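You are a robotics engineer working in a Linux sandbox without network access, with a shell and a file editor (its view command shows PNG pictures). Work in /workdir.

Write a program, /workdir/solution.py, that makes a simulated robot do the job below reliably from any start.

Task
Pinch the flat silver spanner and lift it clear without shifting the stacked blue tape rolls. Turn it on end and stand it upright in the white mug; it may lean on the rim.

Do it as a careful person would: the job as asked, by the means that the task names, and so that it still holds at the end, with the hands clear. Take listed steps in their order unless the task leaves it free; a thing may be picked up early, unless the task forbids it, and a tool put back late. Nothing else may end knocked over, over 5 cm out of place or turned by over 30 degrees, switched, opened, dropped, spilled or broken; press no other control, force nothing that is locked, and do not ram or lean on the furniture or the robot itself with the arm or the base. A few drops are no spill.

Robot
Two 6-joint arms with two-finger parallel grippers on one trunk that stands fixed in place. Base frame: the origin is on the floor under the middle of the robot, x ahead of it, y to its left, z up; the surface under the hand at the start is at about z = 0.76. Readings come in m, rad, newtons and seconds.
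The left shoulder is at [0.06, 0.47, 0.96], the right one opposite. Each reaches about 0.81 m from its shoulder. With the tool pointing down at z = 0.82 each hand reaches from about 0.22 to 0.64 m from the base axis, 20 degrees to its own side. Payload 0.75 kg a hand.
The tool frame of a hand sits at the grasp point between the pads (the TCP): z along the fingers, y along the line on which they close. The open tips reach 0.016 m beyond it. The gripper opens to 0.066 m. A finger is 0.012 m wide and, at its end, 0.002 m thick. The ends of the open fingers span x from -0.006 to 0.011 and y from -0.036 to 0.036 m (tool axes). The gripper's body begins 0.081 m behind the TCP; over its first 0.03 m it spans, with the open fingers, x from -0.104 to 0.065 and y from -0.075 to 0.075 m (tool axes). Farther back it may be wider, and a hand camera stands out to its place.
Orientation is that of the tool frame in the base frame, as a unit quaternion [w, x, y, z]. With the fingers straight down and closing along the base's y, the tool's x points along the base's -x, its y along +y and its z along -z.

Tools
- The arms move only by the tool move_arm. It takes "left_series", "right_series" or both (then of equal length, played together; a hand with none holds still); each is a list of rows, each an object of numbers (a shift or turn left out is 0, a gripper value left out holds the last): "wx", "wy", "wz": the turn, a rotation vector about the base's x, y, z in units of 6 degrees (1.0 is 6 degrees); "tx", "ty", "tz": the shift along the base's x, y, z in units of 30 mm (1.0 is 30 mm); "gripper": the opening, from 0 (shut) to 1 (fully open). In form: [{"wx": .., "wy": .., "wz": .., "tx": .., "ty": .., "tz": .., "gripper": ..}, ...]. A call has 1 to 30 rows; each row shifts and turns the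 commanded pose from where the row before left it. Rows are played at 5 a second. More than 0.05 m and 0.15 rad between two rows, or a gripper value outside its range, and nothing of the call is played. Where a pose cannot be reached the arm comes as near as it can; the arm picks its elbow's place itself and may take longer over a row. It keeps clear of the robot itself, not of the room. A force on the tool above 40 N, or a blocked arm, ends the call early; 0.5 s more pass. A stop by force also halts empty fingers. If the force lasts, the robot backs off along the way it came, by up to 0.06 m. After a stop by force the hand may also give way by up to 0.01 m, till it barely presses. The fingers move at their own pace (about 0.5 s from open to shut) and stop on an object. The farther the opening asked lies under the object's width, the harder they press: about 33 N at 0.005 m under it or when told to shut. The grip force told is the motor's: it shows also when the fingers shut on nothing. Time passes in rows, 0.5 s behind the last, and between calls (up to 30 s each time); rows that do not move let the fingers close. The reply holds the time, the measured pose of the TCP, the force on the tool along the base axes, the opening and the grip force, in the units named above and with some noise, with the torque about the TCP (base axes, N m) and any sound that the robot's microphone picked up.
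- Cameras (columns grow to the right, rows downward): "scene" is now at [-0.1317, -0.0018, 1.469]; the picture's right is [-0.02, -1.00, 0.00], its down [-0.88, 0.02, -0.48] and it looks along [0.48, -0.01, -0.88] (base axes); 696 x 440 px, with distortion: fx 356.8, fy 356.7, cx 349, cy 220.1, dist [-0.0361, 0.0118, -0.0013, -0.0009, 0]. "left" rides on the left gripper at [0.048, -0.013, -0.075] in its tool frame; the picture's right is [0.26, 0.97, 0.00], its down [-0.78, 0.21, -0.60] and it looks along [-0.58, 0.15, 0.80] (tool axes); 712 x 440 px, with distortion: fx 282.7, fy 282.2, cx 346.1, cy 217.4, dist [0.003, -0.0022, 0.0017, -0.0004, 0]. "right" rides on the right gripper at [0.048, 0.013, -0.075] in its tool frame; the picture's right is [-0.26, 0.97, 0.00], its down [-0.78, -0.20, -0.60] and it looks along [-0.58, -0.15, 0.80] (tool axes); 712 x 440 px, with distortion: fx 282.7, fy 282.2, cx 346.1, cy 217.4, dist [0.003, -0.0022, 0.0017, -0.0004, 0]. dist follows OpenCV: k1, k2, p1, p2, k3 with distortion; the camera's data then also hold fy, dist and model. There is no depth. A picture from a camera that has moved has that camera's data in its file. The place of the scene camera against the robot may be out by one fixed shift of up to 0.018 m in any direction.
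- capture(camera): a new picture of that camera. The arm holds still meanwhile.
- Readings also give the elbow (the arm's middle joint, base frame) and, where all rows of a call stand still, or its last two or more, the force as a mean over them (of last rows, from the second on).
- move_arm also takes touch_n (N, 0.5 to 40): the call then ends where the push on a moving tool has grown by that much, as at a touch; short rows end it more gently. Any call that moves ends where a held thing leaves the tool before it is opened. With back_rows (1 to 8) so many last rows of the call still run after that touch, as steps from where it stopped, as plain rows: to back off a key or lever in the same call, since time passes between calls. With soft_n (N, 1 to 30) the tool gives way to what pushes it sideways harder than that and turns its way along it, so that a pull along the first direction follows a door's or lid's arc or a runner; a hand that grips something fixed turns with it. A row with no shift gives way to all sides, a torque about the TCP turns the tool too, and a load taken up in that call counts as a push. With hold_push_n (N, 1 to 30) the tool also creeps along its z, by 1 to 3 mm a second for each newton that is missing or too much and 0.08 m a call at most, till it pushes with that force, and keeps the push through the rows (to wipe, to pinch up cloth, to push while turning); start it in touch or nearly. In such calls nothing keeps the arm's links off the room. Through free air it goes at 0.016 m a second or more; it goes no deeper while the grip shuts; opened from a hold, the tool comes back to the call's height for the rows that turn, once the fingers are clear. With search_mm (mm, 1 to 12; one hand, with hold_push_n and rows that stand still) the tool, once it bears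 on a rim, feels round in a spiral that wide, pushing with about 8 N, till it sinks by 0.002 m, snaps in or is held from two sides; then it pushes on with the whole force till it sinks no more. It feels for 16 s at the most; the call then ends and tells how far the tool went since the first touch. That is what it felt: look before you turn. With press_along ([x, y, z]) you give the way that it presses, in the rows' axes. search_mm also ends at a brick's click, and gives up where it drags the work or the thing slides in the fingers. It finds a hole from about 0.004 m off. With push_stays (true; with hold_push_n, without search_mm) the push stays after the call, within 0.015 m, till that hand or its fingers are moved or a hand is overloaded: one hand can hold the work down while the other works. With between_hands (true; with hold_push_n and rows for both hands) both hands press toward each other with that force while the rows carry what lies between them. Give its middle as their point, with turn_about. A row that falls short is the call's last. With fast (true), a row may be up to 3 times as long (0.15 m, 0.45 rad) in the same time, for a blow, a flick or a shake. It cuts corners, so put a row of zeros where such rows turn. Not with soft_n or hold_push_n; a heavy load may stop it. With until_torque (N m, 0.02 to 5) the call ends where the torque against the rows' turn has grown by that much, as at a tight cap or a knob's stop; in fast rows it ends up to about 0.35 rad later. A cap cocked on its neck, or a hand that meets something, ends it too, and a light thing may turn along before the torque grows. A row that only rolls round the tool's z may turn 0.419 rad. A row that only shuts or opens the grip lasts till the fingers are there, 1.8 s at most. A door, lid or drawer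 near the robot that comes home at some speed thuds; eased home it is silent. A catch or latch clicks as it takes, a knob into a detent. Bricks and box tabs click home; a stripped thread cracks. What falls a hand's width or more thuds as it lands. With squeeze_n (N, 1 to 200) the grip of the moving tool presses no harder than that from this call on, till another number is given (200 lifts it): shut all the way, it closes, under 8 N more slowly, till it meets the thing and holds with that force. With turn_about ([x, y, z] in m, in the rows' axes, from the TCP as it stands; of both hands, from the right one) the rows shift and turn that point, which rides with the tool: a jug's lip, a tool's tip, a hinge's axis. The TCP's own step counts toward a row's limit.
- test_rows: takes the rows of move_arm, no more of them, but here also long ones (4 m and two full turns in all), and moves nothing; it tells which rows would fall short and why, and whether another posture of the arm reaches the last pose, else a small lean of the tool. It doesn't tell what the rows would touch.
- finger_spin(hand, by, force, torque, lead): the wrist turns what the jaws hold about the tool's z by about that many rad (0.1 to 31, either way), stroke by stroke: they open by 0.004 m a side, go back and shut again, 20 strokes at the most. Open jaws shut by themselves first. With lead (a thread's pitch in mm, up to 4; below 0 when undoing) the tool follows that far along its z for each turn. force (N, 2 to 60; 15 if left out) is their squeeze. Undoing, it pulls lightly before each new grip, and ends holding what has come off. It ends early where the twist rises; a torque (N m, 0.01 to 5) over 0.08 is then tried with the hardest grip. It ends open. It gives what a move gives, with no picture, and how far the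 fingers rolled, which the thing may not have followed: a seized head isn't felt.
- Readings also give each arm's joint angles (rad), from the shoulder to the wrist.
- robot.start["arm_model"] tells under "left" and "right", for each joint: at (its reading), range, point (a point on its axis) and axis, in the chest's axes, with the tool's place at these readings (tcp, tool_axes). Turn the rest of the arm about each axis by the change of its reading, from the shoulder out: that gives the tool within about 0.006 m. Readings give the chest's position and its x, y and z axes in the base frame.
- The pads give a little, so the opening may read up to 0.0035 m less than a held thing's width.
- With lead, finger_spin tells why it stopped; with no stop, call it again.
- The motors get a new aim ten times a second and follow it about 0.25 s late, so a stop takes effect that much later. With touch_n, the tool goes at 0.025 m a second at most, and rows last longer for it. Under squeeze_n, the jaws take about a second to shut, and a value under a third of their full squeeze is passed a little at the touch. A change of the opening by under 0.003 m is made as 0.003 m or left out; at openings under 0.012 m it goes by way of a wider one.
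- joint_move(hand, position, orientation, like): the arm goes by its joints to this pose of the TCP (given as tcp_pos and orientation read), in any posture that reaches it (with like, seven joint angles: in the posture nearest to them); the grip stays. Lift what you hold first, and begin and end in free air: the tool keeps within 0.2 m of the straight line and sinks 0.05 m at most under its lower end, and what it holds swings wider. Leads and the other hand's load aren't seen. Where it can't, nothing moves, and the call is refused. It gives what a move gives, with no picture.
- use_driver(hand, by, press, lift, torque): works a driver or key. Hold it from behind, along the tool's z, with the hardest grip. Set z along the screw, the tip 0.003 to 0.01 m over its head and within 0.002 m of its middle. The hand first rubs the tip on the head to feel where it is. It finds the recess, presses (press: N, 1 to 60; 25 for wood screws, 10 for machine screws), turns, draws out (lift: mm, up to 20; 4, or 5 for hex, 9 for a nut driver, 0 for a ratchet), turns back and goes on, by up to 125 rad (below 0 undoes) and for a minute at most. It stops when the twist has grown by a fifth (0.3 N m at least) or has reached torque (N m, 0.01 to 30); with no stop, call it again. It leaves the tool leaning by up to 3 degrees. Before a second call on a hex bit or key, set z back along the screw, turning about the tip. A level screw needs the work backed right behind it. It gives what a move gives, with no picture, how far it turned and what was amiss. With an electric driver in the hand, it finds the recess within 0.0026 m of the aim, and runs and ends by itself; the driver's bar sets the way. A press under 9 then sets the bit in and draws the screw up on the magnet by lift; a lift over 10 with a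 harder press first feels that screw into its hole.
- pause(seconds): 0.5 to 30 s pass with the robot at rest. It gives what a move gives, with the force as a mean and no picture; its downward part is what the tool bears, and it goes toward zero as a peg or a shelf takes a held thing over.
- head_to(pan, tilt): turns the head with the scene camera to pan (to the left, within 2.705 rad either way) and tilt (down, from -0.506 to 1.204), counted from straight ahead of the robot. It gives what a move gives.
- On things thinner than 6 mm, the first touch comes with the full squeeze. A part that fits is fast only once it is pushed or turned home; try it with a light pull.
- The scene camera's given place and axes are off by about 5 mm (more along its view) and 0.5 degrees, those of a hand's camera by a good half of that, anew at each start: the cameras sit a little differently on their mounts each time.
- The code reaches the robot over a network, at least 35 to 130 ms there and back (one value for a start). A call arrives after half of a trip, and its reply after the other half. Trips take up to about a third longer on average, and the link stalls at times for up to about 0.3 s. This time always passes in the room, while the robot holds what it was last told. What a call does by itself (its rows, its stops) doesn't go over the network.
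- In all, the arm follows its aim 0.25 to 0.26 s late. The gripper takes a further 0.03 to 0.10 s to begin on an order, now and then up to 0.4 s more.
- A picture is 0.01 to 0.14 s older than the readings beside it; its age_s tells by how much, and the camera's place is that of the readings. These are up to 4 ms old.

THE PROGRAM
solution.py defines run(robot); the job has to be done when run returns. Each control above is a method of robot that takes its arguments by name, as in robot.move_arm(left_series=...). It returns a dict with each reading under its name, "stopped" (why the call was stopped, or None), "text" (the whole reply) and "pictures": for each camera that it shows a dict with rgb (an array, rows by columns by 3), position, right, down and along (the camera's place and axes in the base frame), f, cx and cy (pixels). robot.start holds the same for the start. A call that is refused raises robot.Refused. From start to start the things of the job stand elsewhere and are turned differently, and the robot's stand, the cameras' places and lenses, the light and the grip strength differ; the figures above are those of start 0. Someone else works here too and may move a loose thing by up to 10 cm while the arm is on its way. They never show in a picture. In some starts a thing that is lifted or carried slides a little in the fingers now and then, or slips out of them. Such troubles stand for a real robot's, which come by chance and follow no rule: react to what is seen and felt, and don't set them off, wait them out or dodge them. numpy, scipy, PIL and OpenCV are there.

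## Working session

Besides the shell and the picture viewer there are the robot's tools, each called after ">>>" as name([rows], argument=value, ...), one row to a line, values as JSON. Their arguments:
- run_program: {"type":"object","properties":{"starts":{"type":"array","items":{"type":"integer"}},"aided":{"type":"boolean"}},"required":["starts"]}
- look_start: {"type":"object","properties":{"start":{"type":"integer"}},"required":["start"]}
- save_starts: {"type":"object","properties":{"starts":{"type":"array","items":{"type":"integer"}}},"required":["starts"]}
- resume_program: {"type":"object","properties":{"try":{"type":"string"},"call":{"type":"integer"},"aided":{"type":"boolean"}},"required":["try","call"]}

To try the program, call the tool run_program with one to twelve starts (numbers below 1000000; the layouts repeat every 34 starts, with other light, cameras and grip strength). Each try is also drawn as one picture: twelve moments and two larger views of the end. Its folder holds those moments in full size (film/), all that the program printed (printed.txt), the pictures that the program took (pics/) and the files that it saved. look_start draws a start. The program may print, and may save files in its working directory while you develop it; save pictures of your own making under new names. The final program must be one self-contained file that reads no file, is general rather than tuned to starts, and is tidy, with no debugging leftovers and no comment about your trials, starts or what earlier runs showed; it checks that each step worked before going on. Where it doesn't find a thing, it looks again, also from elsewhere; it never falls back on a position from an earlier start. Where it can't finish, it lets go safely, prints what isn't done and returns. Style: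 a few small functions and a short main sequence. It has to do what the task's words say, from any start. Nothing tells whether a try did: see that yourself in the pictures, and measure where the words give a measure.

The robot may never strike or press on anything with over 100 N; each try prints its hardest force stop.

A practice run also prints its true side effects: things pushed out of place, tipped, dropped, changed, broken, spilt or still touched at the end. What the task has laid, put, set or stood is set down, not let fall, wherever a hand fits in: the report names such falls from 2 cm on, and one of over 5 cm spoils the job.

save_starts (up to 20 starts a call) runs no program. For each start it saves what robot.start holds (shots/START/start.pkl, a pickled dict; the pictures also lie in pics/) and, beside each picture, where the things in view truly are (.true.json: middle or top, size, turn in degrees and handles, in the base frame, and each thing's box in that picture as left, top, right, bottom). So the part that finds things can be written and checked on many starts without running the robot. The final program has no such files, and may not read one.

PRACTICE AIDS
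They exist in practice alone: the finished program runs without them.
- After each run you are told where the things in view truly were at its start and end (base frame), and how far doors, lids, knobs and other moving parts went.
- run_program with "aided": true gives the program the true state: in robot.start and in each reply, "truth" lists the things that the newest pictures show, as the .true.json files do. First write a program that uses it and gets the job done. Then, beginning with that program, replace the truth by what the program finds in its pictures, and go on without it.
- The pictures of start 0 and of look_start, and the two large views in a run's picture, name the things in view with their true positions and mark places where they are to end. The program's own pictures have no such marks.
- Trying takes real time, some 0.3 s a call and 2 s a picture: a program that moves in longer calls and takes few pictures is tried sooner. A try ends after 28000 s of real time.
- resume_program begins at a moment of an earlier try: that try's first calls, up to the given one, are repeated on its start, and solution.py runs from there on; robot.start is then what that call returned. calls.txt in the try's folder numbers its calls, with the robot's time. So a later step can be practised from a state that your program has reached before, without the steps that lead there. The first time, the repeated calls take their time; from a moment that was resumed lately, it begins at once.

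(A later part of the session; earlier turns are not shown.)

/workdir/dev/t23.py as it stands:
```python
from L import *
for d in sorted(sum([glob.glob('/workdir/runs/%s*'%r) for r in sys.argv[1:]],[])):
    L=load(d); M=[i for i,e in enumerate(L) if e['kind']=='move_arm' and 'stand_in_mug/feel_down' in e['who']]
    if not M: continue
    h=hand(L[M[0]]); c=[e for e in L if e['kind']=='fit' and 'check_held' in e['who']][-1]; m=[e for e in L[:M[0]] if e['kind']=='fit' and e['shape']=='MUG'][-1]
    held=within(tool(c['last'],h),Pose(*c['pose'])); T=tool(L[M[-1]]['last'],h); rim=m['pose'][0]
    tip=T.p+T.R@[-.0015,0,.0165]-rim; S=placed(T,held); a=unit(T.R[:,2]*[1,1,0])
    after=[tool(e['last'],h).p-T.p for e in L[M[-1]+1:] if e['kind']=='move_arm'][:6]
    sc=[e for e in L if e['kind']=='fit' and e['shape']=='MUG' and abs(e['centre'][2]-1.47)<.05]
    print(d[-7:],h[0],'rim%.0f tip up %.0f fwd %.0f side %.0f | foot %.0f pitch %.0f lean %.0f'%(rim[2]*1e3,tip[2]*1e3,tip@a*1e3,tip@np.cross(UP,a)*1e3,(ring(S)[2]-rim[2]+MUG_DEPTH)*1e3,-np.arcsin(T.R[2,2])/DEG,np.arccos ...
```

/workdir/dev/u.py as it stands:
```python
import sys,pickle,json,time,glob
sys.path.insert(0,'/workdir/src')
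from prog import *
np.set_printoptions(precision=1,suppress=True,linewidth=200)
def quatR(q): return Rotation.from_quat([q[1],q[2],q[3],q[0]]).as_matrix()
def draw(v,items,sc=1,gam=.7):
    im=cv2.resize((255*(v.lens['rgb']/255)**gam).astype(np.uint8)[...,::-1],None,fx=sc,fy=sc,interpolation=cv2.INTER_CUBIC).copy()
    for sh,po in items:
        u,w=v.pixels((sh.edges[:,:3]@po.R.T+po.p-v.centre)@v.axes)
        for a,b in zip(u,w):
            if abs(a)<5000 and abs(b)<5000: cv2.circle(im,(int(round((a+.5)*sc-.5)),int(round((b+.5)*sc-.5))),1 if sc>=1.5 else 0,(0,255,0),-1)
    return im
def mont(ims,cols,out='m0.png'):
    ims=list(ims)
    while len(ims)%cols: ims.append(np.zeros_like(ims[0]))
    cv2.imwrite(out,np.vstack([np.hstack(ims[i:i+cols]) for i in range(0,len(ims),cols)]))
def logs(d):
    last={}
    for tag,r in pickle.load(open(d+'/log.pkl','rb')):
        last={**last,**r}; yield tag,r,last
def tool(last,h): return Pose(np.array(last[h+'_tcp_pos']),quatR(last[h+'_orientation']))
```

>>> run_program(starts=[115,122,123,109,112,102,104,131,128,130])

```text
start 115: the program ran to its end; ended at 94 s after 64 calls; force stops 0; side effects: none; picture: runs/029_start115/film.png
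truly, at the start (base frame, m): 14 mm spanner middle [0.48, 0.12, 0.812], turned -90.0 degrees; mug middle [0.5, -0.118, 0.807], turned -90.0 degrees; masking tape middle [0.48, 0.12, 0.797], turned -90.0 degrees; masking tape middle [0.48, 0.12, 0.772], turned -90.0 degrees; test box switch middle [0.609, 0.1, 0.812], turned to -12.0 degrees (shut -12.0, open 12.0); black test button middle [0.64, 0.122, 0.812], slid to -0.0 (shut 0.0, open 0.002); front test outlet middle [0.617, 0.033, 0.801], slid to -0.0 (shut 0.0, open 0.0); red reset button middle [0.64, 0.083, 0.812], slid to -0.0 (shut 0.0, open 0.002); power strip cord middle [0.668, -0.18, 0.772]; cross screwdriver middle [0.6, 0.32, 0.775], turned -96.0 degrees; twist tie middle [0.678, -0.187, 0.776]; rear test outlet middle [0.671, 0.033, 0.801], slid to -0.0 (shut 0.0, open 0.0); steel washer middle [0.68, 0.22, 0.761], turned -33.0 degrees
truly, at the end (base frame, m): 14 mm spanner middle [0.515, -0.117, 0.844], turned -44.0 degrees
truly, parts that move: test box switch turns from -12 (shut) to 12 (open) degrees: -12 at the start, -12 to -12 on the way, -12 at the end; black test button slides from 0 (shut) to 2 (open) mm: -0 at the start, -0 to -0 on the way, -0 at the end; front test outlet slides from 0 (shut) to 0 (open) mm: -0 at the start, -0 to -0 on the way, -0 at the end; red reset button slides from 0 (shut) to 2 (open) mm: -0 at the start, -0 to -0 on the way, -0 at the end; rear test outlet slides from 0 (shut) to 0 (open) mm: -0 at the start, -0 to -0 on the way, -0 at the end; number 4 strip outlet slides from 0 (shut) to 0 (open) mm: -0 at the start, -0 to -0 on the way, -0 at the end; power strip switch turns from -12 (shut) to 12 (open) degrees: -12 at the start, -12 to -12 on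 the way, -12 at the end; number 1 strip outlet slides from 0 (shut) to 0 (open) mm: -0 at the start, -0 to -0 on the way, -0 at the end
Done: the spanner stands in the mug.

start 122: the program ran to its end; ended at 71 s after 55 calls; force stops 0; side effects: none; picture: runs/029_start122/film.png
truly, at the start (base frame, m): 14 mm spanner middle [0.48, 0.02, 0.812], turned -90.0 degrees; mug middle [0.5, -0.218, 0.807], turned -90.0 degrees; masking tape middle [0.48, 0.02, 0.797], turned -90.0 degrees; masking tape middle [0.48, 0.02, 0.772], turned -90.0 degrees; front test outlet middle [0.617, -0.067, 0.801], slid to -0.0 (shut 0.0, open 0.0); test box switch middle [0.609, 0.0, 0.812], turned to -12.0 degrees (shut -12.0, open 12.0); red reset button middle [0.64, -0.017, 0.812], slid to -0.0 (shut 0.0, open 0.002); power strip cord middle [0.668, -0.28, 0.772]; rear test outlet middle [0.671, -0.067, 0.801], slid to -0.0 (shut 0.0, open 0.0); twist tie middle [0.678, -0.287, 0.776]; black test button middle [0.64, 0.022, 0.812], slid to -0.0 (shut 0.0, open 0.002)
truly, at the end (base frame, m): 14 mm spanner middle [0.521, -0.187, 0.844], turned 25.0 degrees; mug middle [0.5, -0.218, 0.807], turned -91.0 degrees
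truly, parts that move: front test outlet slides from 0 (shut) to 0 (open) mm: -0 at the start, -0 to -0 on the way, -0 at the end; test box switch turns from -12 (shut) to 12 (open) degrees: -12 at the start, -12 to -12 on the way, -12 at the end; red reset button slides from 0 (shut) to 2 (open) mm: -0 at the start, -0 to -0 on the way, -0 at the end; rear test outlet slides from 0 (shut) to 0 (open) mm: -0 at the start, -0 to -0 on the way, -0 at the end; black test button slides from 0 (shut) to 2 (open) mm: -0 at the start, -0 to -0 on the way, -0 at the end; number 4 strip outlet slides from 0 (shut) to 0 (open) mm: -0 at the start, -0 to -0 on the way, -0 at the end; power strip switch turns from -12 (shut) to 12 (open) degrees: -12 at the start, -12 to -12 on the way, -12 at the end; number 5 strip outlet slides from 0 (shut) to 0 (open) mm: -0 at the start, -0 to -0 on the way, -0 at the end
Done: the spanner stands in the mug.

start 123: the program ran to its end; ended at 94 s after 66 calls; force stops 0; side effects: none; picture: runs/029_start123/film.png
truly, at the start (base frame, m): 14 mm spanner middle [0.43, 0.07, 0.812], turned -90.0 degrees; mug top [0.45, -0.15, 0.767], turned -90.0 degrees; mug middle [0.45, -0.168, 0.807], turned -90.0 degrees; masking tape middle [0.43, 0.07, 0.797], turned -90.0 degrees; front test outlet middle [0.567, -0.017, 0.801], slid to -0.0 (shut 0.0, open 0.0); masking tape middle [0.43, 0.07, 0.772], turned -90.0 degrees; power strip cord middle [0.618, -0.23, 0.772]; twist tie middle [0.628, -0.237, 0.776]; test box switch middle [0.559, 0.05, 0.812], turned to -12.0 degrees (shut -12.0, open 12.0); red reset button middle [0.59, 0.033, 0.812], slid to -0.0 (shut 0.0, open 0.002); rear test outlet middle [0.621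, -0.017, 0.801], slid to -0.0 (shut 0.0, open 0.0); black test button middle [0.59, 0.072, 0.812], slid to -0.0 (shut 0.0, open 0.002); power strip switch middle [0.634, -0.382, 0.8], turned to -12.0 degrees (shut -12.0, open 12.0); number 4 strip outlet middle [0.61, -0.418, 0.789], slid to -0.0 (shut 0.0, open 0.0); power strip plug middle [0.664, -0.34, 0.776], turned 104.0 degrees; number 1 strip outlet middle [0.668, -0.41, 0.789], slid to -0.0 (shut 0.0, open 0.0)
truly, at the end (base frame, m): 14 mm spanner middle [0.473, -0.161, 0.844], turned -31.0 degrees; mug top [0.451, -0.151, 0.767], turned -89.0 degrees; mug middle [0.452, -0.169, 0.807], turned -89.0 degrees; cross screwdriver middle [0.55, 0.27, 0.775], turned -96.0 degrees; number 4 strip outlet middle [0.61, -0.418, 0.789], slid to -0.0 (shut 0.0, open 0.0)
truly, parts that move: front test outlet slides from 0 (shut) to 0 (open) mm: -0 at the start, -0 to -0 on the way, -0 at the end; test box switch turns from -12 (shut) to 12 (open) degrees: -12 at the start, -12 to -12 on the way, -12 at the end; red reset button slides from 0 (shut) to 2 (open) mm: -0 at the start, -0 to -0 on the way, -0 at the end; rear test outlet slides from 0 (shut) to 0 (open) mm: -0 at the start, -0 to -0 on the way, -0 at the end; black test button slides from 0 (shut) to 2 (open) mm: -0 at the start, -0 to -0 on the way, -0 at the end; power strip switch turns from -12 (shut) to 12 (open) degrees: -12 at the start, -12 to -12 on the way, -12 at the end; number 4 strip outlet slides from 0 (shut) to 0 (open) mm: -0 at the start, -0 to -0 on the way, -0 at the end; number 1 strip outlet slides from 0 (shut) to 0 (open) mm: -0 at the start, -0 to -0 on the way, -0 at the end
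Done: the spanner stands in the mug.

start 109: the program ran to its end; ended at 92 s after 67 calls; force stops 0; side effects: none; picture: runs/029_start109/film.png
truly, at the start (base frame, m): 14 mm spanner middle [0.38, 0.07, 0.812], turned -90.0 degrees; mug top [0.4, -0.15, 0.767], turned -90.0 degrees; masking tape middle [0.38, 0.07, 0.797], turned -90.0 degrees; mug middle [0.4, -0.168, 0.807], turned -90.0 degrees; masking tape middle [0.38, 0.07, 0.772], turned -90.0 degrees; test box switch middle [0.509, 0.05, 0.812], turned to -12.0 degrees (shut -12.0, open 12.0); black test button middle [0.54, 0.072, 0.812], slid to -0.0 (shut 0.0, open 0.002); red reset button middle [0.54, 0.033, 0.812], slid to -0.0 (shut 0.0, open 0.002); front test outlet middle [0.517, -0.017, 0.801], slid to -0.0 (shut 0.0, open 0.0); power strip cord middle [0.568, -0.23, 0.772]; twist tie middle [0.578, -0.237, 0.776]; cross screwdriver middle [0.5, 0.27, 0.775], turned -96.0 degrees; rear test outlet middle [0.571, -0.017, 0.801], slid to -0.0 (shut 0.0, open 0.0); power strip switch middle [0.584, -0.382, 0.8], turned to -12.0 degrees (shut -12.0, open 12.0); steel washer middle [0.58, 0.17, 0.761], turned -33.0 degrees; number 4 strip outlet middle [0.56, -0.418, 0.789], slid to -0.0 (shut 0.0, open 0.0)
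truly, at the end (base frame, m): 14 mm spanner middle [0.424, -0.157, 0.844], turned -23.0 degrees; mug top [0.4, -0.149, 0.767], turned -89.0 degrees; mug middle [0.401, -0.167, 0.807], turned -89.0 degrees; cross screwdriver middle [0.5, 0.27, 0.775], turned -96.0 degrees; number 4 strip outlet middle [0.56, -0.418, 0.789], slid to -0.0 (shut 0.0, open 0.0); power strip switch middle [0.584, -0.382, 0.8], turned to -12.0 degrees (shut -12.0, open 12.0); number 5 strip outlet middle [0.571, -0.489, 0.789], slid to -0.0 (shut 0.0, open 0.0); marker pen middle [0.58, 0.4, 0.769], turned -10.0 degrees; masking tape middle [0.38, 0.071, 0.797], turned -90.0 degrees; power strip middle [0.599, -0.482, 0.779], turned -82.0 degrees
truly, parts that move: test box switch turns from -12 (shut) to 12 (open) degrees: -12 at the start, -12 to -12 on the way, -12 at the end; black test button slides from 0 (shut) to 2 (open) mm: -0 at the start, -0 to -0 on the way, -0 at the end; red reset button slides from 0 (shut) to 2 (open) mm: -0 at the start, -0 to -0 on the way, -0 at the end; front test outlet slides from 0 (shut) to 0 (open) mm: -0 at the start, -0 to -0 on the way, -0 at the end; rear test outlet slides from 0 (shut) to 0 (open) mm: -0 at the start, -0 to -0 on the way, -0 at the end; power strip switch turns from -12 (shut) to 12 (open) degrees: -12 at the start, -12 to -12 on the way, -12 at the end; number 4 strip outlet slides from 0 (shut) to 0 (open) mm: -0 at the start, -0 to -0 on the way, -0 at the end; number 1 strip outlet slides from 0 (shut) to 0 (open) mm: -0 at the start, -0 to -0 on the way, -0 at the end
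Done: the spanner stands in the mug.

start 112: the program ran to its end; ended at 71 s after 57 calls; force stops 0; side effects: none; picture: runs/029_start112/film.png
truly, at the start (base frame, m): 14 mm spanner middle [0.38, 0.02, 0.812], turned -90.0 degrees; mug top [0.4, -0.2, 0.767], turned -90.0 degrees; masking tape middle [0.38, 0.02, 0.797], turned -90.0 degrees; masking tape middle [0.38, 0.02, 0.772], turned -90.0 degrees; test box switch middle [0.509, 0.0, 0.812], turned to -12.0 degrees (shut -12.0, open 12.0); black test button middle [0.54, 0.022, 0.812], slid to -0.0 (shut 0.0, open 0.002); red reset button middle [0.54, -0.017, 0.812], slid to -0.0 (shut 0.0, open 0.002); power strip switch middle [0.584, -0.432, 0.8], turned to -12.0 degrees (shut -12.0, open 12.0); front test outlet middle [0.517, -0.067, 0.801], slid to -0.0 (shut 0.0, open 0.0); mug middle [0.4, -0.218, 0.807], turned -90.0 degrees; number 4 strip outlet middle [0.56, -0.468, 0.789], slid to -0.0 (shut 0.0, open 0.0); twist tie middle [0.578, -0.287, 0.776]; power strip cord middle [0.568, -0.28, 0.772]; power strip plug middle [0.614, -0.39, 0.776], turned 104.0 degrees; number 1 strip outlet middle [0.618, -0.46, 0.789], slid to -0.0 (shut 0.0, open 0.0); rear test outlet middle [0.571, -0.067, 0.801], slid to -0.0 (shut 0.0, open 0.0)
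truly, at the end (base frame, m): 14 mm spanner middle [0.423, -0.19, 0.844], turned 21.0 degrees; mug top [0.4, -0.2, 0.767], turned -91.0 degrees; mug middle [0.4, -0.217, 0.807], turned -91.0 degrees; number 4 strip outlet middle [0.56, -0.468, 0.789], slid to -0.0 (shut 0.0, open 0.0); power strip switch middle [0.584, -0.432, 0.8], turned to -12.0 degrees (shut -12.0, open 12.0); cross screwdriver middle [0.5, 0.22, 0.775], turned -96.0 degrees; number 5 strip outlet middle [0.571, -0.539, 0.789], slid to -0.0 (shut 0.0, open 0.0); power strip cord middle [0.568, -0.28, 0.772]; twist tie middle [0.578, -0.287, 0.776]; marker pen middle [0.58, 0.35, 0.769], turned -10.0 degrees
truly, parts that move: test box switch turns from -12 (shut) to 12 (open) degrees: -12 at the start, -12 to -12 on the way, -12 at the end; black test button slides from 0 (shut) to 2 (open) mm: -0 at the start, -0 to -0 on the way, -0 at the end; red reset button slides from 0 (shut) to 2 (open) mm: -0 at the start, -0 to -0 on the way, -0 at the end; power strip switch turns from -12 (shut) to 12 (open) degrees: -12 at the start, -12 to -12 on the way, -12 at the end; front test outlet slides from 0 (shut) to 0 (open) mm: -0 at the start, -0 to -0 on the way, -0 at the end; number 4 strip outlet slides from 0 (shut) to 0 (open) mm: -0 at the start, -0 to -0 on the way, -0 at the end; number 1 strip outlet slides from 0 (shut) to 0 (open) mm: -0 at the start, -0 to -0 on the way, -0 at the end; rear test outlet slides from 0 (shut) to 0 (open) mm: -0 at the start, -0 to -0 on the way, -0 at the end
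Done: the spanner stands in the mug.

start 102: the program ran to its end; ended at 87 s after 62 calls; force stops 0; side effects: none; picture: runs/029_start102/film.png
truly, at the start (base frame, m): 14 mm spanner middle [0.43, 0.12, 0.812], turned -90.0 degrees; mug top [0.45, -0.1, 0.767], turned -90.0 degrees; masking tape middle [0.43, 0.12, 0.797], turned -90.0 degrees; masking tape middle [0.43, 0.12, 0.772], turned -90.0 degrees; test box switch middle [0.559, 0.1, 0.812], turned to -12.0 degrees (shut -12.0, open 12.0); black test button middle [0.59, 0.122, 0.812], slid to -0.0 (shut 0.0, open 0.002); mug middle [0.45, -0.118, 0.807], turned -90.0 degrees; front test outlet middle [0.567, 0.033, 0.801], slid to -0.0 (shut 0.0, open 0.0); cross screwdriver middle [0.55, 0.32, 0.775], turned -96.0 degrees; rear test outlet middle [0.621, 0.033, 0.801], slid to -0.0 (shut 0.0, open 0.0); steel washer middle [0.63, 0.22, 0.761], turned -33.0 degrees; steel nut middle [0.65, 0.29, 0.764], turned -59.0 degrees; steel nut middle [0.675, 0.25, 0.764], turned -33.0 degrees; steel washer middle [0.685, 0.32, 0.761], turned -81.0 degrees; marker pen middle [0.63, 0.45, 0.769], turned -10.0 degrees
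truly, at the end (base frame, m): 14 mm spanner middle [0.472, -0.11, 0.844], turned -22.0 degrees; cross screwdriver middle [0.55, 0.32, 0.775], turned -96.0 degrees; masking tape middle [0.43, 0.12, 0.797], turned -90.0 degrees; masking tape middle [0.43, 0.12, 0.772], turned -90.0 degrees; mug middle [0.45, -0.118, 0.807], turned -90.0 degrees
truly, parts that move: test box switch turns from -12 (shut) to 12 (open) degrees: -12 at the start, -12 to -12 on the way, -12 at the end; black test button slides from 0 (shut) to 2 (open) mm: -0 at the start, -0 to -0 on the way, -0 at the end; front test outlet slides from 0 (shut) to 0 (open) mm: -0 at the start, -0 to -0 on the way, -0 at the end; rear test outlet slides from 0 (shut) to 0 (open) mm: -0 at the start, -0 to -0 on the way, -0 at the end; number 4 strip outlet slides from 0 (shut) to 0 (open) mm: -0 at the start, -0 to -0 on the way, -0 at the end; power strip switch turns from -12 (shut) to 12 (open) degrees: -12 at the start, -12 to -12 on the way, -12 at the end; number 1 strip outlet slides from 0 (shut) to 0 (open) mm: -0 at the start, -0 to -0 on the way, -0 at the end; number 5 strip outlet slides from 0 (shut) to 0 (open) mm: -0 at the start, -0 to -0 on the way, -0 at the end
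Done: the spanner stands in the mug.

start 104: the program ran to its end; ended at 89 s after 63 calls; force stops 0; side effects: none; picture: runs/029_start104/film.png
truly, at the start (base frame, m): 14 mm spanner middle [0.38, 0.22, 0.812], turned -90.0 degrees; mug top [0.4, 0.0, 0.767], turned -90.0 degrees; masking tape middle [0.38, 0.22, 0.797], turned -90.0 degrees; mug middle [0.4, -0.018, 0.807], turned -90.0 degrees; masking tape middle [0.38, 0.22, 0.772], turned -90.0 degrees; test box switch middle [0.509, 0.2, 0.812], turned to -12.0 degrees (shut -12.0, open 12.0); black test button middle [0.54, 0.222, 0.812], slid to -0.0 (shut 0.0, open 0.002); cross screwdriver middle [0.5, 0.42, 0.775], turned -96.0 degrees; front test outlet middle [0.517, 0.133, 0.801], slid to -0.0 (shut 0.0, open 0.0); steel washer middle [0.58, 0.32, 0.761], turned -33.0 degrees; power strip cord middle [0.568, -0.08, 0.772]; twist tie middle [0.578, -0.087, 0.776]; rear test outlet middle [0.571, 0.133, 0.801], slid to -0.0 (shut 0.0, open 0.0); steel nut middle [0.6, 0.39, 0.764], turned -59.0 degrees; steel nut middle [0.625, 0.35, 0.764], turned -33.0 degrees; power strip switch middle [0.584, -0.232, 0.8], turned to -12.0 degrees (shut -12.0, open 12.0)
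truly, at the end (base frame, m): 14 mm spanner middle [0.424, -0.006, 0.844], turned -23.0 degrees; mug top [0.4, 0.0, 0.767], turned -90.0 degrees; masking tape middle [0.38, 0.22, 0.797], turned -90.0 degrees; masking tape middle [0.38, 0.22, 0.772], turned -90.0 degrees; cross screwdriver middle [0.5, 0.42, 0.775], turned -96.0 degrees; test box switch middle [0.509, 0.2, 0.812], turned to -12.0 degrees (shut -12.0, open 12.0); hour button middle [0.554, -0.495, 0.786], slid to -0.0 (shut 0.0, open 0.002); clock plug middle [0.578, -0.509, 0.814], turned 3.0 degrees; number 5 strip outlet middle [0.571, -0.339, 0.789], slid to -0.0 (shut 0.0, open 0.0); minute button middle [0.554, -0.529, 0.786], slid to -0.0 (shut 0.0, open 0.002); number 6 strip outlet middle [0.581, -0.41, 0.789], slid to -0.0 (shut 0.0, open 0.0); number 4 strip outlet middle [0.56, -0.268, 0.789], slid to -0.0 (shut 0.0, open 0.0); alarm set button middle [0.554, -0.557, 0.786], slid to -0.0 (shut 0.0, open 0.002); alarm switch middle [0.553, -0.589, 0.786], turned to -12.0 degrees (shut -12.0, open 12.0)
truly, parts that move: test box switch turns from -12 (shut) to 12 (open) degrees: -12 at the start, -12 to -12 on the way, -12 at the end; black test button slides from 0 (shut) to 2 (open) mm: -0 at the start, -0 to -0 on the way, -0 at the end; front test outlet slides from 0 (shut) to 0 (open) mm: -0 at the start, -0 to -0 on the way, -0 at the end; rear test outlet slides from 0 (shut) to 0 (open) mm: -0 at the start, -0 to -0 on the way, -0 at the end; power strip switch turns from -12 (shut) to 12 (open) degrees: -12 at the start, -12 to -12 on the way, -12 at the end; number 4 strip outlet slides from 0 (shut) to 0 (open) mm: -0 at the start, -0 to -0 on the way, -0 at the end; number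 1 strip outlet slides from 0 (shut) to 0 (open) mm: -0 at the start, -0 to -0 on the way, -0 at the end; number 5 strip outlet slides from 0 (shut) to 0 (open) mm: -0 at the start, -0 to -0 on the way, -0 at the end
Done: the spanner stands in the mug.

start 131: the program ran to its end; ended at 72 s after 58 calls; force stops 0; side effects: none; picture: runs/029_start131/film.png
truly, at the start (base frame, m): 14 mm spanner middle [0.48, 0.02, 0.812], turned -90.0 degrees; mug middle [0.5, -0.218, 0.807], turned -90.0 degrees; masking tape middle [0.48, 0.02, 0.797], turned -90.0 degrees; masking tape middle [0.48, 0.02, 0.772], turned -90.0 degrees; front test outlet middle [0.617, -0.067, 0.801], slid to -0.0 (shut 0.0, open 0.0); test box switch middle [0.609, 0.0, 0.812], turned to -12.0 degrees (shut -12.0, open 12.0); red reset button middle [0.64, -0.017, 0.812], slid to -0.0 (shut 0.0, open 0.002); power strip cord middle [0.668, -0.28, 0.772]; rear test outlet middle [0.671, -0.067, 0.801], slid to -0.0 (shut 0.0, open 0.0); twist tie middle [0.678, -0.287, 0.776]; black test button middle [0.64, 0.022, 0.812], slid to -0.0 (shut 0.0, open 0.002); power strip switch middle [0.684, -0.432, 0.8], turned to -12.0 degrees (shut -12.0, open 12.0)
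truly, at the end (base frame, m): 14 mm spanner middle [0.523, -0.207, 0.844], turned -16.0 degrees; mug middle [0.5, -0.218, 0.807], turned -90.0 degrees
truly, parts that move: front test outlet slides from 0 (shut) to 0 (open) mm: -0 at the start, -0 to -0 on the way, -0 at the end; test box switch turns from -12 (shut) to 12 (open) degrees: -12 at the start, -12 to -12 on the way, -12 at the end; red reset button slides from 0 (shut) to 2 (open) mm: -0 at the start, -0 to -0 on the way, -0 at the end; rear test outlet slides from 0 (shut) to 0 (open) mm: -0 at the start, -0 to -0 on the way, -0 at the end; black test button slides from 0 (shut) to 2 (open) mm: -0 at the start, -0 to -0 on the way, -0 at the end; power strip switch turns from -12 (shut) to 12 (open) degrees: -12 at the start, -12 to -12 on the way, -12 at the end; number 4 strip outlet slides from 0 (shut) to 0 (open) mm: -0 at the start, -0 to -0 on the way, -0 at the end; number 5 strip outlet slides from 0 (shut) to 0 (open) mm: -0 at the start, -0 to -0 on the way, -0 at the end
Done: the spanner stands in the mug.

start 128: the program ran to its end; ended at 92 s after 69 calls; force stops 0; side effects: none; picture: runs/029_start128/film.png
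truly, at the start (base frame, m): 14 mm spanner middle [0.38, 0.12, 0.812], turned -90.0 degrees; mug top [0.4, -0.1, 0.767], turned -90.0 degrees; mug middle [0.4, -0.118, 0.807], turned -90.0 degrees; masking tape middle [0.38, 0.12, 0.797], turned -90.0 degrees; test box switch middle [0.509, 0.1, 0.812], turned to -12.0 degrees (shut -12.0, open 12.0); masking tape middle [0.38, 0.12, 0.772], turned -90.0 degrees; power strip cord middle [0.568, -0.18, 0.772]; twist tie middle [0.578, -0.187, 0.776]; cross screwdriver middle [0.5, 0.32, 0.775], turned -96.0 degrees; front test outlet middle [0.517, 0.033, 0.801], slid to -0.0 (shut 0.0, open 0.0); steel washer middle [0.58, 0.22, 0.761], turned -33.0 degrees; rear test outlet middle [0.571, 0.033, 0.801], slid to -0.0 (shut 0.0, open 0.0); steel nut middle [0.6, 0.29, 0.764], turned -59.0 degrees; power strip switch middle [0.585, -0.332, 0.8], turned to -12.0 degrees (shut -12.0, open 12.0); steel nut middle [0.625, 0.25, 0.764], turned -33.0 degrees; power strip plug middle [0.615, -0.29, 0.776], turned 104.0 degrees
truly, at the end (base frame, m): 14 mm spanner middle [0.425, -0.101, 0.844], turned -11.0 degrees; mug top [0.4, -0.1, 0.767], turned -90.0 degrees; cross screwdriver middle [0.5, 0.32, 0.775], turned -96.0 degrees; masking tape middle [0.38, 0.12, 0.797], turned -90.0 degrees; number 4 strip outlet middle [0.56, -0.368, 0.789], slid to -0.0 (shut 0.0, open 0.0); number 5 strip outlet middle [0.571, -0.439, 0.789], slid to -0.0 (shut 0.0, open 0.0); masking tape middle [0.38, 0.12, 0.772], turned -90.0 degrees; mug middle [0.4, -0.118, 0.807], turned -90.0 degrees; power strip switch middle [0.585, -0.332, 0.8], turned to -12.0 degrees (shut -12.0, open 12.0); number 6 strip outlet middle [0.581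, -0.509, 0.789], slid to -0.0 (shut 0.0, open 0.0); marker pen middle [0.58, 0.45, 0.769], turned -10.0 degrees; power strip middle [0.599, -0.431, 0.779], turned -82.0 degrees; hour button middle [0.554, -0.595, 0.786], slid to -0.0 (shut 0.0, open 0.002)
truly, parts that move: test box switch turns from -12 (shut) to 12 (open) degrees: -12 at the start, -12 to -12 on the way, -12 at the end; front test outlet slides from 0 (shut) to 0 (open) mm: -0 at the start, -0 to -0 on the way, -0 at the end; rear test outlet slides from 0 (shut) to 0 (open) mm: -0 at the start, -0 to -0 on the way, -0 at the end; power strip switch turns from -12 (shut) to 12 (open) degrees: -12 at the start, -12 to -12 on the way, -12 at the end; number 4 strip outlet slides from 0 (shut) to 0 (open) mm: -0 at the start, -0 to -0 on the way, -0 at the end; number 1 strip outlet slides from 0 (shut) to 0 (open) mm: -0 at the start, -0 to -0 on the way, -0 at the end; number 5 strip outlet slides from 0 (shut) to 0 (open) mm: -0 at the start, -0 to -0 on the way, -0 at the end; number 2 strip outlet slides from 0 (shut) to 0 (open) mm: -0 at the start, -0 to -0 on the way, -0 at the end
Done: the spanner stands in the mug.

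start 130: the program ran to its end; ended at 90 s after 68 calls; force stops 0; side effects: none; picture: runs/029_start130/film.png
truly, at the start (base frame, m): 14 mm spanner middle [0.38, 0.12, 0.812], turned -90.0 degrees; mug top [0.4, -0.1, 0.767], turned -90.0 degrees; masking tape middle [0.38, 0.12, 0.797], turned -90.0 degrees; masking tape middle [0.38, 0.12, 0.772], turned -90.0 degrees; test box switch middle [0.509, 0.1, 0.812], turned to -12.0 degrees (shut -12.0, open 12.0); black test button middle [0.54, 0.122, 0.812], slid to -0.0 (shut 0.0, open 0.002); mug middle [0.4, -0.118, 0.807], turned -90.0 degrees; red reset button middle [0.54, 0.083, 0.812], slid to -0.0 (shut 0.0, open 0.002); front test outlet middle [0.517, 0.033, 0.801], slid to -0.0 (shut 0.0, open 0.0); rear test outlet middle [0.571, 0.033, 0.801], slid to -0.0 (shut 0.0, open 0.0); cross screwdriver middle [0.5, 0.32, 0.775], turned -96.0 degrees; steel washer middle [0.58, 0.22, 0.761], turned -33.0 degrees; steel nut middle [0.6, 0.29, 0.764], turned -59.0 degrees; steel nut middle [0.625, 0.25, 0.764], turned -33.0 degrees; power strip cord middle [0.568, -0.18, 0.772]; steel washer middle [0.635, 0.32, 0.761], turned -81.0 degrees
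truly, at the end (base frame, m): 14 mm spanner middle [0.425, -0.107, 0.844], turned -24.0 degrees; mug top [0.401, -0.1, 0.767], turned -88.0 degrees; cross screwdriver middle [0.5, 0.32, 0.775], turned -96.0 degrees; masking tape middle [0.38, 0.12, 0.797], turned -90.0 degrees; number 4 strip outlet middle [0.56, -0.368, 0.789], slid to -0.0 (shut 0.0, open 0.0); number 5 strip outlet middle [0.571, -0.439, 0.789], slid to -0.0 (shut 0.0, open 0.0); mug middle [0.401, -0.118, 0.807], turned -88.0 degrees; masking tape middle [0.38, 0.12, 0.772], turned -90.0 degrees; power strip switch middle [0.585, -0.332, 0.8], turned to -12.0 degrees (shut -12.0, open 12.0); number 6 strip outlet middle [0.581, -0.509, 0.789], slid to -0.0 (shut 0.0, open 0.0); marker pen middle [0.58, 0.45, 0.769], turned -10.0 degrees; power strip middle [0.599, -0.431, 0.779], turned -82.0 degrees; hour button middle [0.554, -0.595, 0.786], slid to -0.0 (shut 0.0, open 0.002)
truly, parts that move: test box switch turns from -12 (shut) to 12 (open) degrees: -12 at the start, -12 to -12 on the way, -12 at the end; black test button slides from 0 (shut) to 2 (open) mm: -0 at the start, -0 to -0 on the way, -0 at the end; red reset button slides from 0 (shut) to 2 (open) mm: -0 at the start, -0 to -0 on the way, -0 at the end; front test outlet slides from 0 (shut) to 0 (open) mm: -0 at the start, -0 to -0 on the way, -0 at the end; rear test outlet slides from 0 (shut) to 0 (open) mm: -0 at the start, -0 to -0 on the way, -0 at the end; power strip switch turns from -12 (shut) to 12 (open) degrees: -12 at the start, -12 to -12 on the way, -12 at the end; number 4 strip outlet slides from 0 (shut) to 0 (open) mm: -0 at the start, -0 to -0 on the way, -0 at the end; number 5 strip outlet slides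 from 0 (shut) to 0 (open) mm: -0 at the start, -0 to -0 on the way, -0 at the end
Done: the spanner stands in the mug.
```

```bash
cd /workdir/dev && cat q7.py | head -40; OMP_NUM_THREADS=1 python3 q7.py 029 2>&1 | tail -40; OMP_NUM_THREADS=1 python3 t23.py 029 2>&1 | tail -14
```

```text
"""margins of all checks in runs: python3 q7.py PREFIX..."""
from L import *
for pre in sys.argv[1:]:
  for d in sorted(glob.glob('/workdir/runs/'+pre+'*')):
    if not os.path.exists(d+'/log.pkl'): continue
    L=load(d); m={}; Fm=0; el=9; legs=0
    for e in L:
        if e['kind']=='move_arm':
            h=hand(e); Fm=max(Fm,np.linalg.norm(e['reply'][h+'_wrist_force'])); el=min(el,e['reply'][h+'_joint angles'][3])
        if e['kind']!='fit': continue
        w=e['who']; q=e['q']
        if 'check_held' in w:
            v=View(e['pic']); v.centre=e['centre']; P=Pose(*e['pose']); k='neck'; q=v.score(NECK,None,P.p[None],P.R[None],2.5)[0]
        elif 'check_mug' in w: k='gapmug'
        elif 'sight_mug' in w and e['shape']=='MUG': k='mug'
        elif 'sight_spanner' in w and e['shape']=='SPANNER': k='span'
        elif 'fit_standing' in w: m['stand']=[q]; continue
        elif 'find_round' in w: k='s'+e['shape']
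        elif 'find_spanner' in w and 'sSPAN' not in m: k='sSPAN'
        else: continue
        m.setdefault(k,[]).append(q)
    print(os.path.basename(d),' '.join('%s %.2f'%(k,min(v)) for k,v in m.items()),'F%.0f el%.2f'%(Fm,el))
029_start102 sTAPE 0.94 sMUG 0.92 sSPAN 0.82 mug 1.08 span 1.01 neck 0.77 gapmug 0.77 stand 0.83 F32 el0.80
029_start104 sTAPE 0.99 sMUG 0.89 sSPAN 0.82 mug 1.05 span 0.90 neck 0.64 gapmug 0.70 stand 1.01 F20 el1.36
029_start109 sTAPE 0.93 sMUG 1.01 sSPAN 0.74 mug 1.17 span 1.03 neck 0.79 gapmug 0.80 stand 0.92 F31 el0.79
029_start112 sTAPE 0.88 sMUG 1.03 sSPAN 0.74 mug 1.13 span 0.91 neck 0.73 gapmug 0.85 stand 0.87 F25 el0.83
029_start115 sTAPE 0.91 sMUG 1.01 sSPAN 0.76 mug 0.94 span 0.84 neck 0.61 gapmug 0.77 stand 0.90 F30 el0.79
029_start122 sTAPE 0.94 sMUG 0.99 sSPAN 0.70 mug 1.06 span 0.82 neck 0.78 gapmug 0.76 stand 0.97 F26 el0.84
029_start123 sTAPE 0.88 sMUG 0.89 sSPAN 0.65 mug 1.02 span 0.93 neck 0.76 gapmug 0.85 stand 0.94 F31 el0.67
029_start128 sTAPE 1.06 sMUG 0.92 sSPAN 0.69 mug 1.04 span 0.91 neck 0.53 gapmug 0.59 stand 1.11 F24 el0.83
029_start130 sTAPE 0.88 sMUG 1.03 sSPAN 0.74 mug 1.12 span 1.03 neck 0.78 gapmug 0.86 stand 0.90 F25 el0.86
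029_start131 sTAPE 0.88 sMUG 0.95 sSPAN 0.75 mug 1.13 span 0.78 neck 0.72 gapmug 0.47 stand 1.03 F24 el0.80
tart102 l rim855 tip up -3 fwd 21 side 1 | foot 0 pitch 29 lean 13 rise [0, 0, 1, 30, 115, 131] mug [-0.  1.]
tart104 l rim859 tip up -4 fwd 22 side 2 | foot -0 pitch 29 lean 15 rise [0, 0, 12, 26, 111, 128] mug [-1.  0.]
tart109 l rim860 tip up -7 fwd 23 side -0 | foot 1 pitch 28 lean 13 rise [0, 0, 0, 25, 113, 130] mug [0. 1.]
tart112 r rim862 tip up -5 fwd 25 side 2 | foot -4 pitch 27 lean 13 rise [0, -2, 16, 25, 106, 129] mug [-2. -1.]
tart115 l rim860 tip up -7 fwd 36 side 1 | foot 0 pitch 26 lean 20 rise [0, 0, 1, 21, 104, 129] mug [-0.  2.]
tart122 r rim854 tip up -5 fwd 24 side 3 | foot 4 pitch 42 lean 7 rise [0, -1, 8, 28, 123, 160] mug [-3. -0.]
tart123 l rim859 tip up -9 fwd 33 side -0 | foot 0 pitch 27 lean 20 rise [0, 0, -1, 26, 113, 133] mug [0. 1.]
tart128 l rim859 tip up -4 fwd 22 side -2 | foot -3 pitch 29 lean 15 rise [0, -1, 1, 28, 113, 129] mug [-2.  1.]
tart130 l rim864 tip up -8 fwd 24 side -1 | foot -1 pitch 28 lean 13 rise [0, 0, 0, 28, 110, 130] mug [-1. -0.]
tart131 r rim860 tip up 5 fwd 21 side 2 | foot 10 pitch 30 lean 8 rise [0, -2, 10, 28, 110, 147] mug [-2.  1.]
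```

View /workdir/runs/029_start122/film.png

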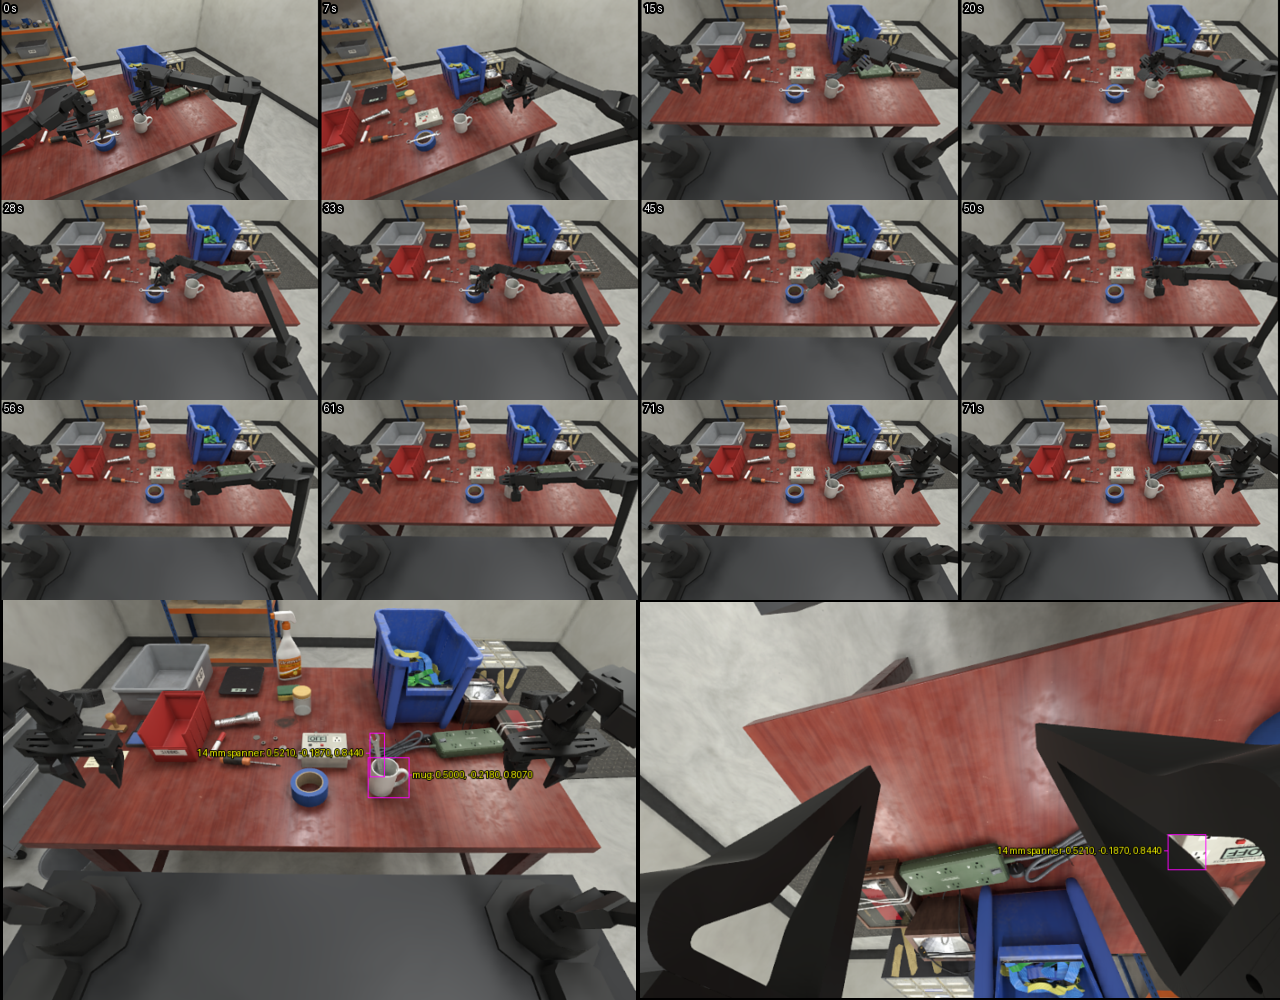

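```bash
cd /workdir/dev && cat t23.py | head -40; OMP_NUM_THREADS=1 python3 L.py 029_start122 2>&1 | cut -c1-200 | tail -50
```

```text
from L import *
for d in sorted(sum([glob.glob('/workdir/runs/%s*'%r) for r in sys.argv[1:]],[])):
    L=load(d); M=[i for i,e in enumerate(L) if e['kind']=='move_arm' and 'stand_in_mug/feel_down' in e['who']]
    if not M: continue
    h=hand(L[M[0]]); c=[e for e in L if e['kind']=='fit' and 'check_held' in e['who']][-1]; m=[e for e in L[:M[0]] if e['kind']=='fit' and e['shape']=='MUG'][-1]
    held=within(tool(c['last'],h),Pose(*c['pose'])); T=tool(L[M[-1]]['last'],h); rim=m['pose'][0]
    tip=T.p+T.R@[-.0015,0,.0165]-rim; S=placed(T,held); a=unit(T.R[:,2]*[1,1,0])
    after=[tool(e['last'],h).p-T.p for e in L[M[-1]+1:] if e['kind']=='move_arm'][:6]
    sc=[e for e in L if e['kind']=='fit' and e['shape']=='MUG' and abs(e['centre'][2]-1.47)<.05]
    print(d[-7:],h[0],'rim%.0f tip up %.0f fwd %.0f side %.0f | foot %.0f pitch %.0f lean %.0f'%(rim[2]*1e3,tip[2]*1e3,tip@a*1e3,tip@np.cross(UP,a)*1e3,(ring(S)[2]-rim[2]+MUG_DEPTH)*1e3,-np.arcsin(T.R[2,2])/DEG,np.arccos(S.R[2,0])/DEG),'rise',[int(x[2]*1e3) for x in after],'mug',((sc[-1]['pose'][0]-sc[0]['pose'][0])[:2]*1e3).round() if len(sc)>1 else '')
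24 28s move/step r 11 [488  12 884] w27.0 F [-20 -16   1] 
26   fit TAPE q1.22 [483  22 822] tool [31.6  3.8 53.9] axis 
27   fit SPANNER q0.99 [483  23 824] tool [29.5  4.2 53. ] axis [ 81  -1 -59]
28 29s move/step r 3 [484  14 858] w27.0 F [4 2 6] 
30   fit TAPE q1.11 [484  21 821] tool [18.9 -1.  33. ] axis 
31   fit SPANNER q1.01 [483  22 823] tool [16.7 -0.  32.1] axis [ 81   2 -59]
32 30s move/step r 1 [481  12 850] w27.0 F [4 3 5] 
34   fit TAPE q0.94 [485  20 821] tool [11.8 -4.3 26.6] axis 
35   fit SPANNER q1.03 [484  21 823] tool [ 9.6 -3.5 25.8] axis [ 81   1 -59]
36 32s move/step r 1 [482  12 839] w27.0 F [-1 -1  4] 
38   fit TAPE q0.79 [485  19 821] tool [ 5.6 -3.6 18.6] axis 
39   fit SPANNER q0.94 [484  21 823] tool [ 3.1 -2.7 17.9] axis [ 81   1 -59]
40 33s feel_down/step r 1 [482  12 836] w27.0 F [1 0 4] 
41 34s feel_down/step r 1 [482  12 832] w27.0 F [-1 -2  5] 
42 34s feel_down/step r 1 [483  12 831] w27.0 F [4 3 5] 
43 35s feel_down/step r 1 [482  12 828] w27.0 F [4 2 5] 
44 36s feel_down/step r 1 [482  12 824] w27.0 F [4 2 5] 
45 37s feel_down/step r 1 [482  12 821] w27.0 F [3 2 6] 
47   fit TAPE q0.61 [486  19 821] tool [-5.1 -3.2  4.9] axis 
48   fit SPANNER q0.82 [485  21 823] tool [-7.8 -2.4  4.3] axis [ 81  -1 -58]
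49 38s pinch_and_lift/grip r 3 [482  12 821] w11.8 F [1 0 6] 
50 40s pinch_and_lift/step r 5 [477   7 839] w11.5 F [ -1   0 -10] 
52   fit SPANNER q0.48 [478  14 842] tool [-7.9 -0.3  2.3] axis [ 83  -1 -56]
53 42s move/step r 6 [482  11 939] w11.5 F [  1   1 -10] 
54 45s move/step r 10 [ 414 -103  961] w11.5 F [13 15  0] 
55 48s move/step r 11 [ 512 -191  992] w11.5 F [11 10 -2] 
57   fit SPANNER q0.44 [ 508 -191  989] tool [-4.7  0.3 -0.8] axis [ 82   0 -57]
58   fit MUG q0.76 [ 493 -193  854] tool [-110.8    4.9   83.6] axis 
59 50s move/step r 7 [ 505 -196  941] w11.5 F [1 1 5] 
60 51s move/step r 2 [ 503 -195  918] w11.5 F [-3 -2  4] 
62   fit SPANNER q0.46 [ 499 -195  917] tool [-3.6  0.5 -2.5] axis [ 82   1 -57]
63 53s move/step r 5 [ 505 -192  868] w11.5 F [1 1 6] 
65   fit SPANNER q0.48 [ 500 -192  868] tool [-3.7  0.8 -3.5] axis [ 82   0 -57]
66 54s feel_down/step r 1 [ 504 -192  864] w11.5 F [-3 -2  5] 
67 55s feel_down/step r 1 [ 504 -192  862] w11.5 F [-6 -4  8] 
68 56s feel_down/step r 1 [ 505 -191  862] w11.5 F [-7 -6  9] 
69 57s feel_down/step r 1 [ 506 -190  861] w11.8 F [-6 -3  9] 
70 57s stand_in_mug/step r 1 [ 506 -190  861] w11.5 F [-1 -2  3] 
71 59s stand_in_mug/grip r 3 [ 505 -191  860] w26.3 F [0 1 2] 
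72 60s move/step r 4 [ 501 -194  870] w26.6 F [ 0 -1 -9] 
73 61s move/step r 3 [ 506 -191  890] w26.6 F [ 5  3 -8] 
74 63s stand_in_mug/step r 6 [ 460 -186  984] w65.5 F [10  9 -6] 
75 66s move/step r 11 [ 428 -302 1022] w65.5 F [ 9  9 -2] 
76 68s move/step r 10 [ 354 -378 1044] w65.5 F [12  7  2] 
77 71s move/step r 9 [ 261 -402 1064] w65.5 F [10  5  4] 
79   fit TAPE q1.15 [488  35 810] tool [-223.3  442.2  248.4] axis 
80   fit MUG q0.99 [ 506 -189  855] tool [-243.4  217.6  206.7] axis 
81   fit SPANNER q0.27 [528  36 812] tool [-263.3  442.8  246.6] axis [-51 -86   1]
82   fit SPANNER q0.59 [ 691 -202  765] tool [-427.3  206.4  297.6] axis [100   9  -1]
83   fit JAW_END q0.97 [ 532 -179  845] tool [-268.7  227.6  216.2] axis 
```

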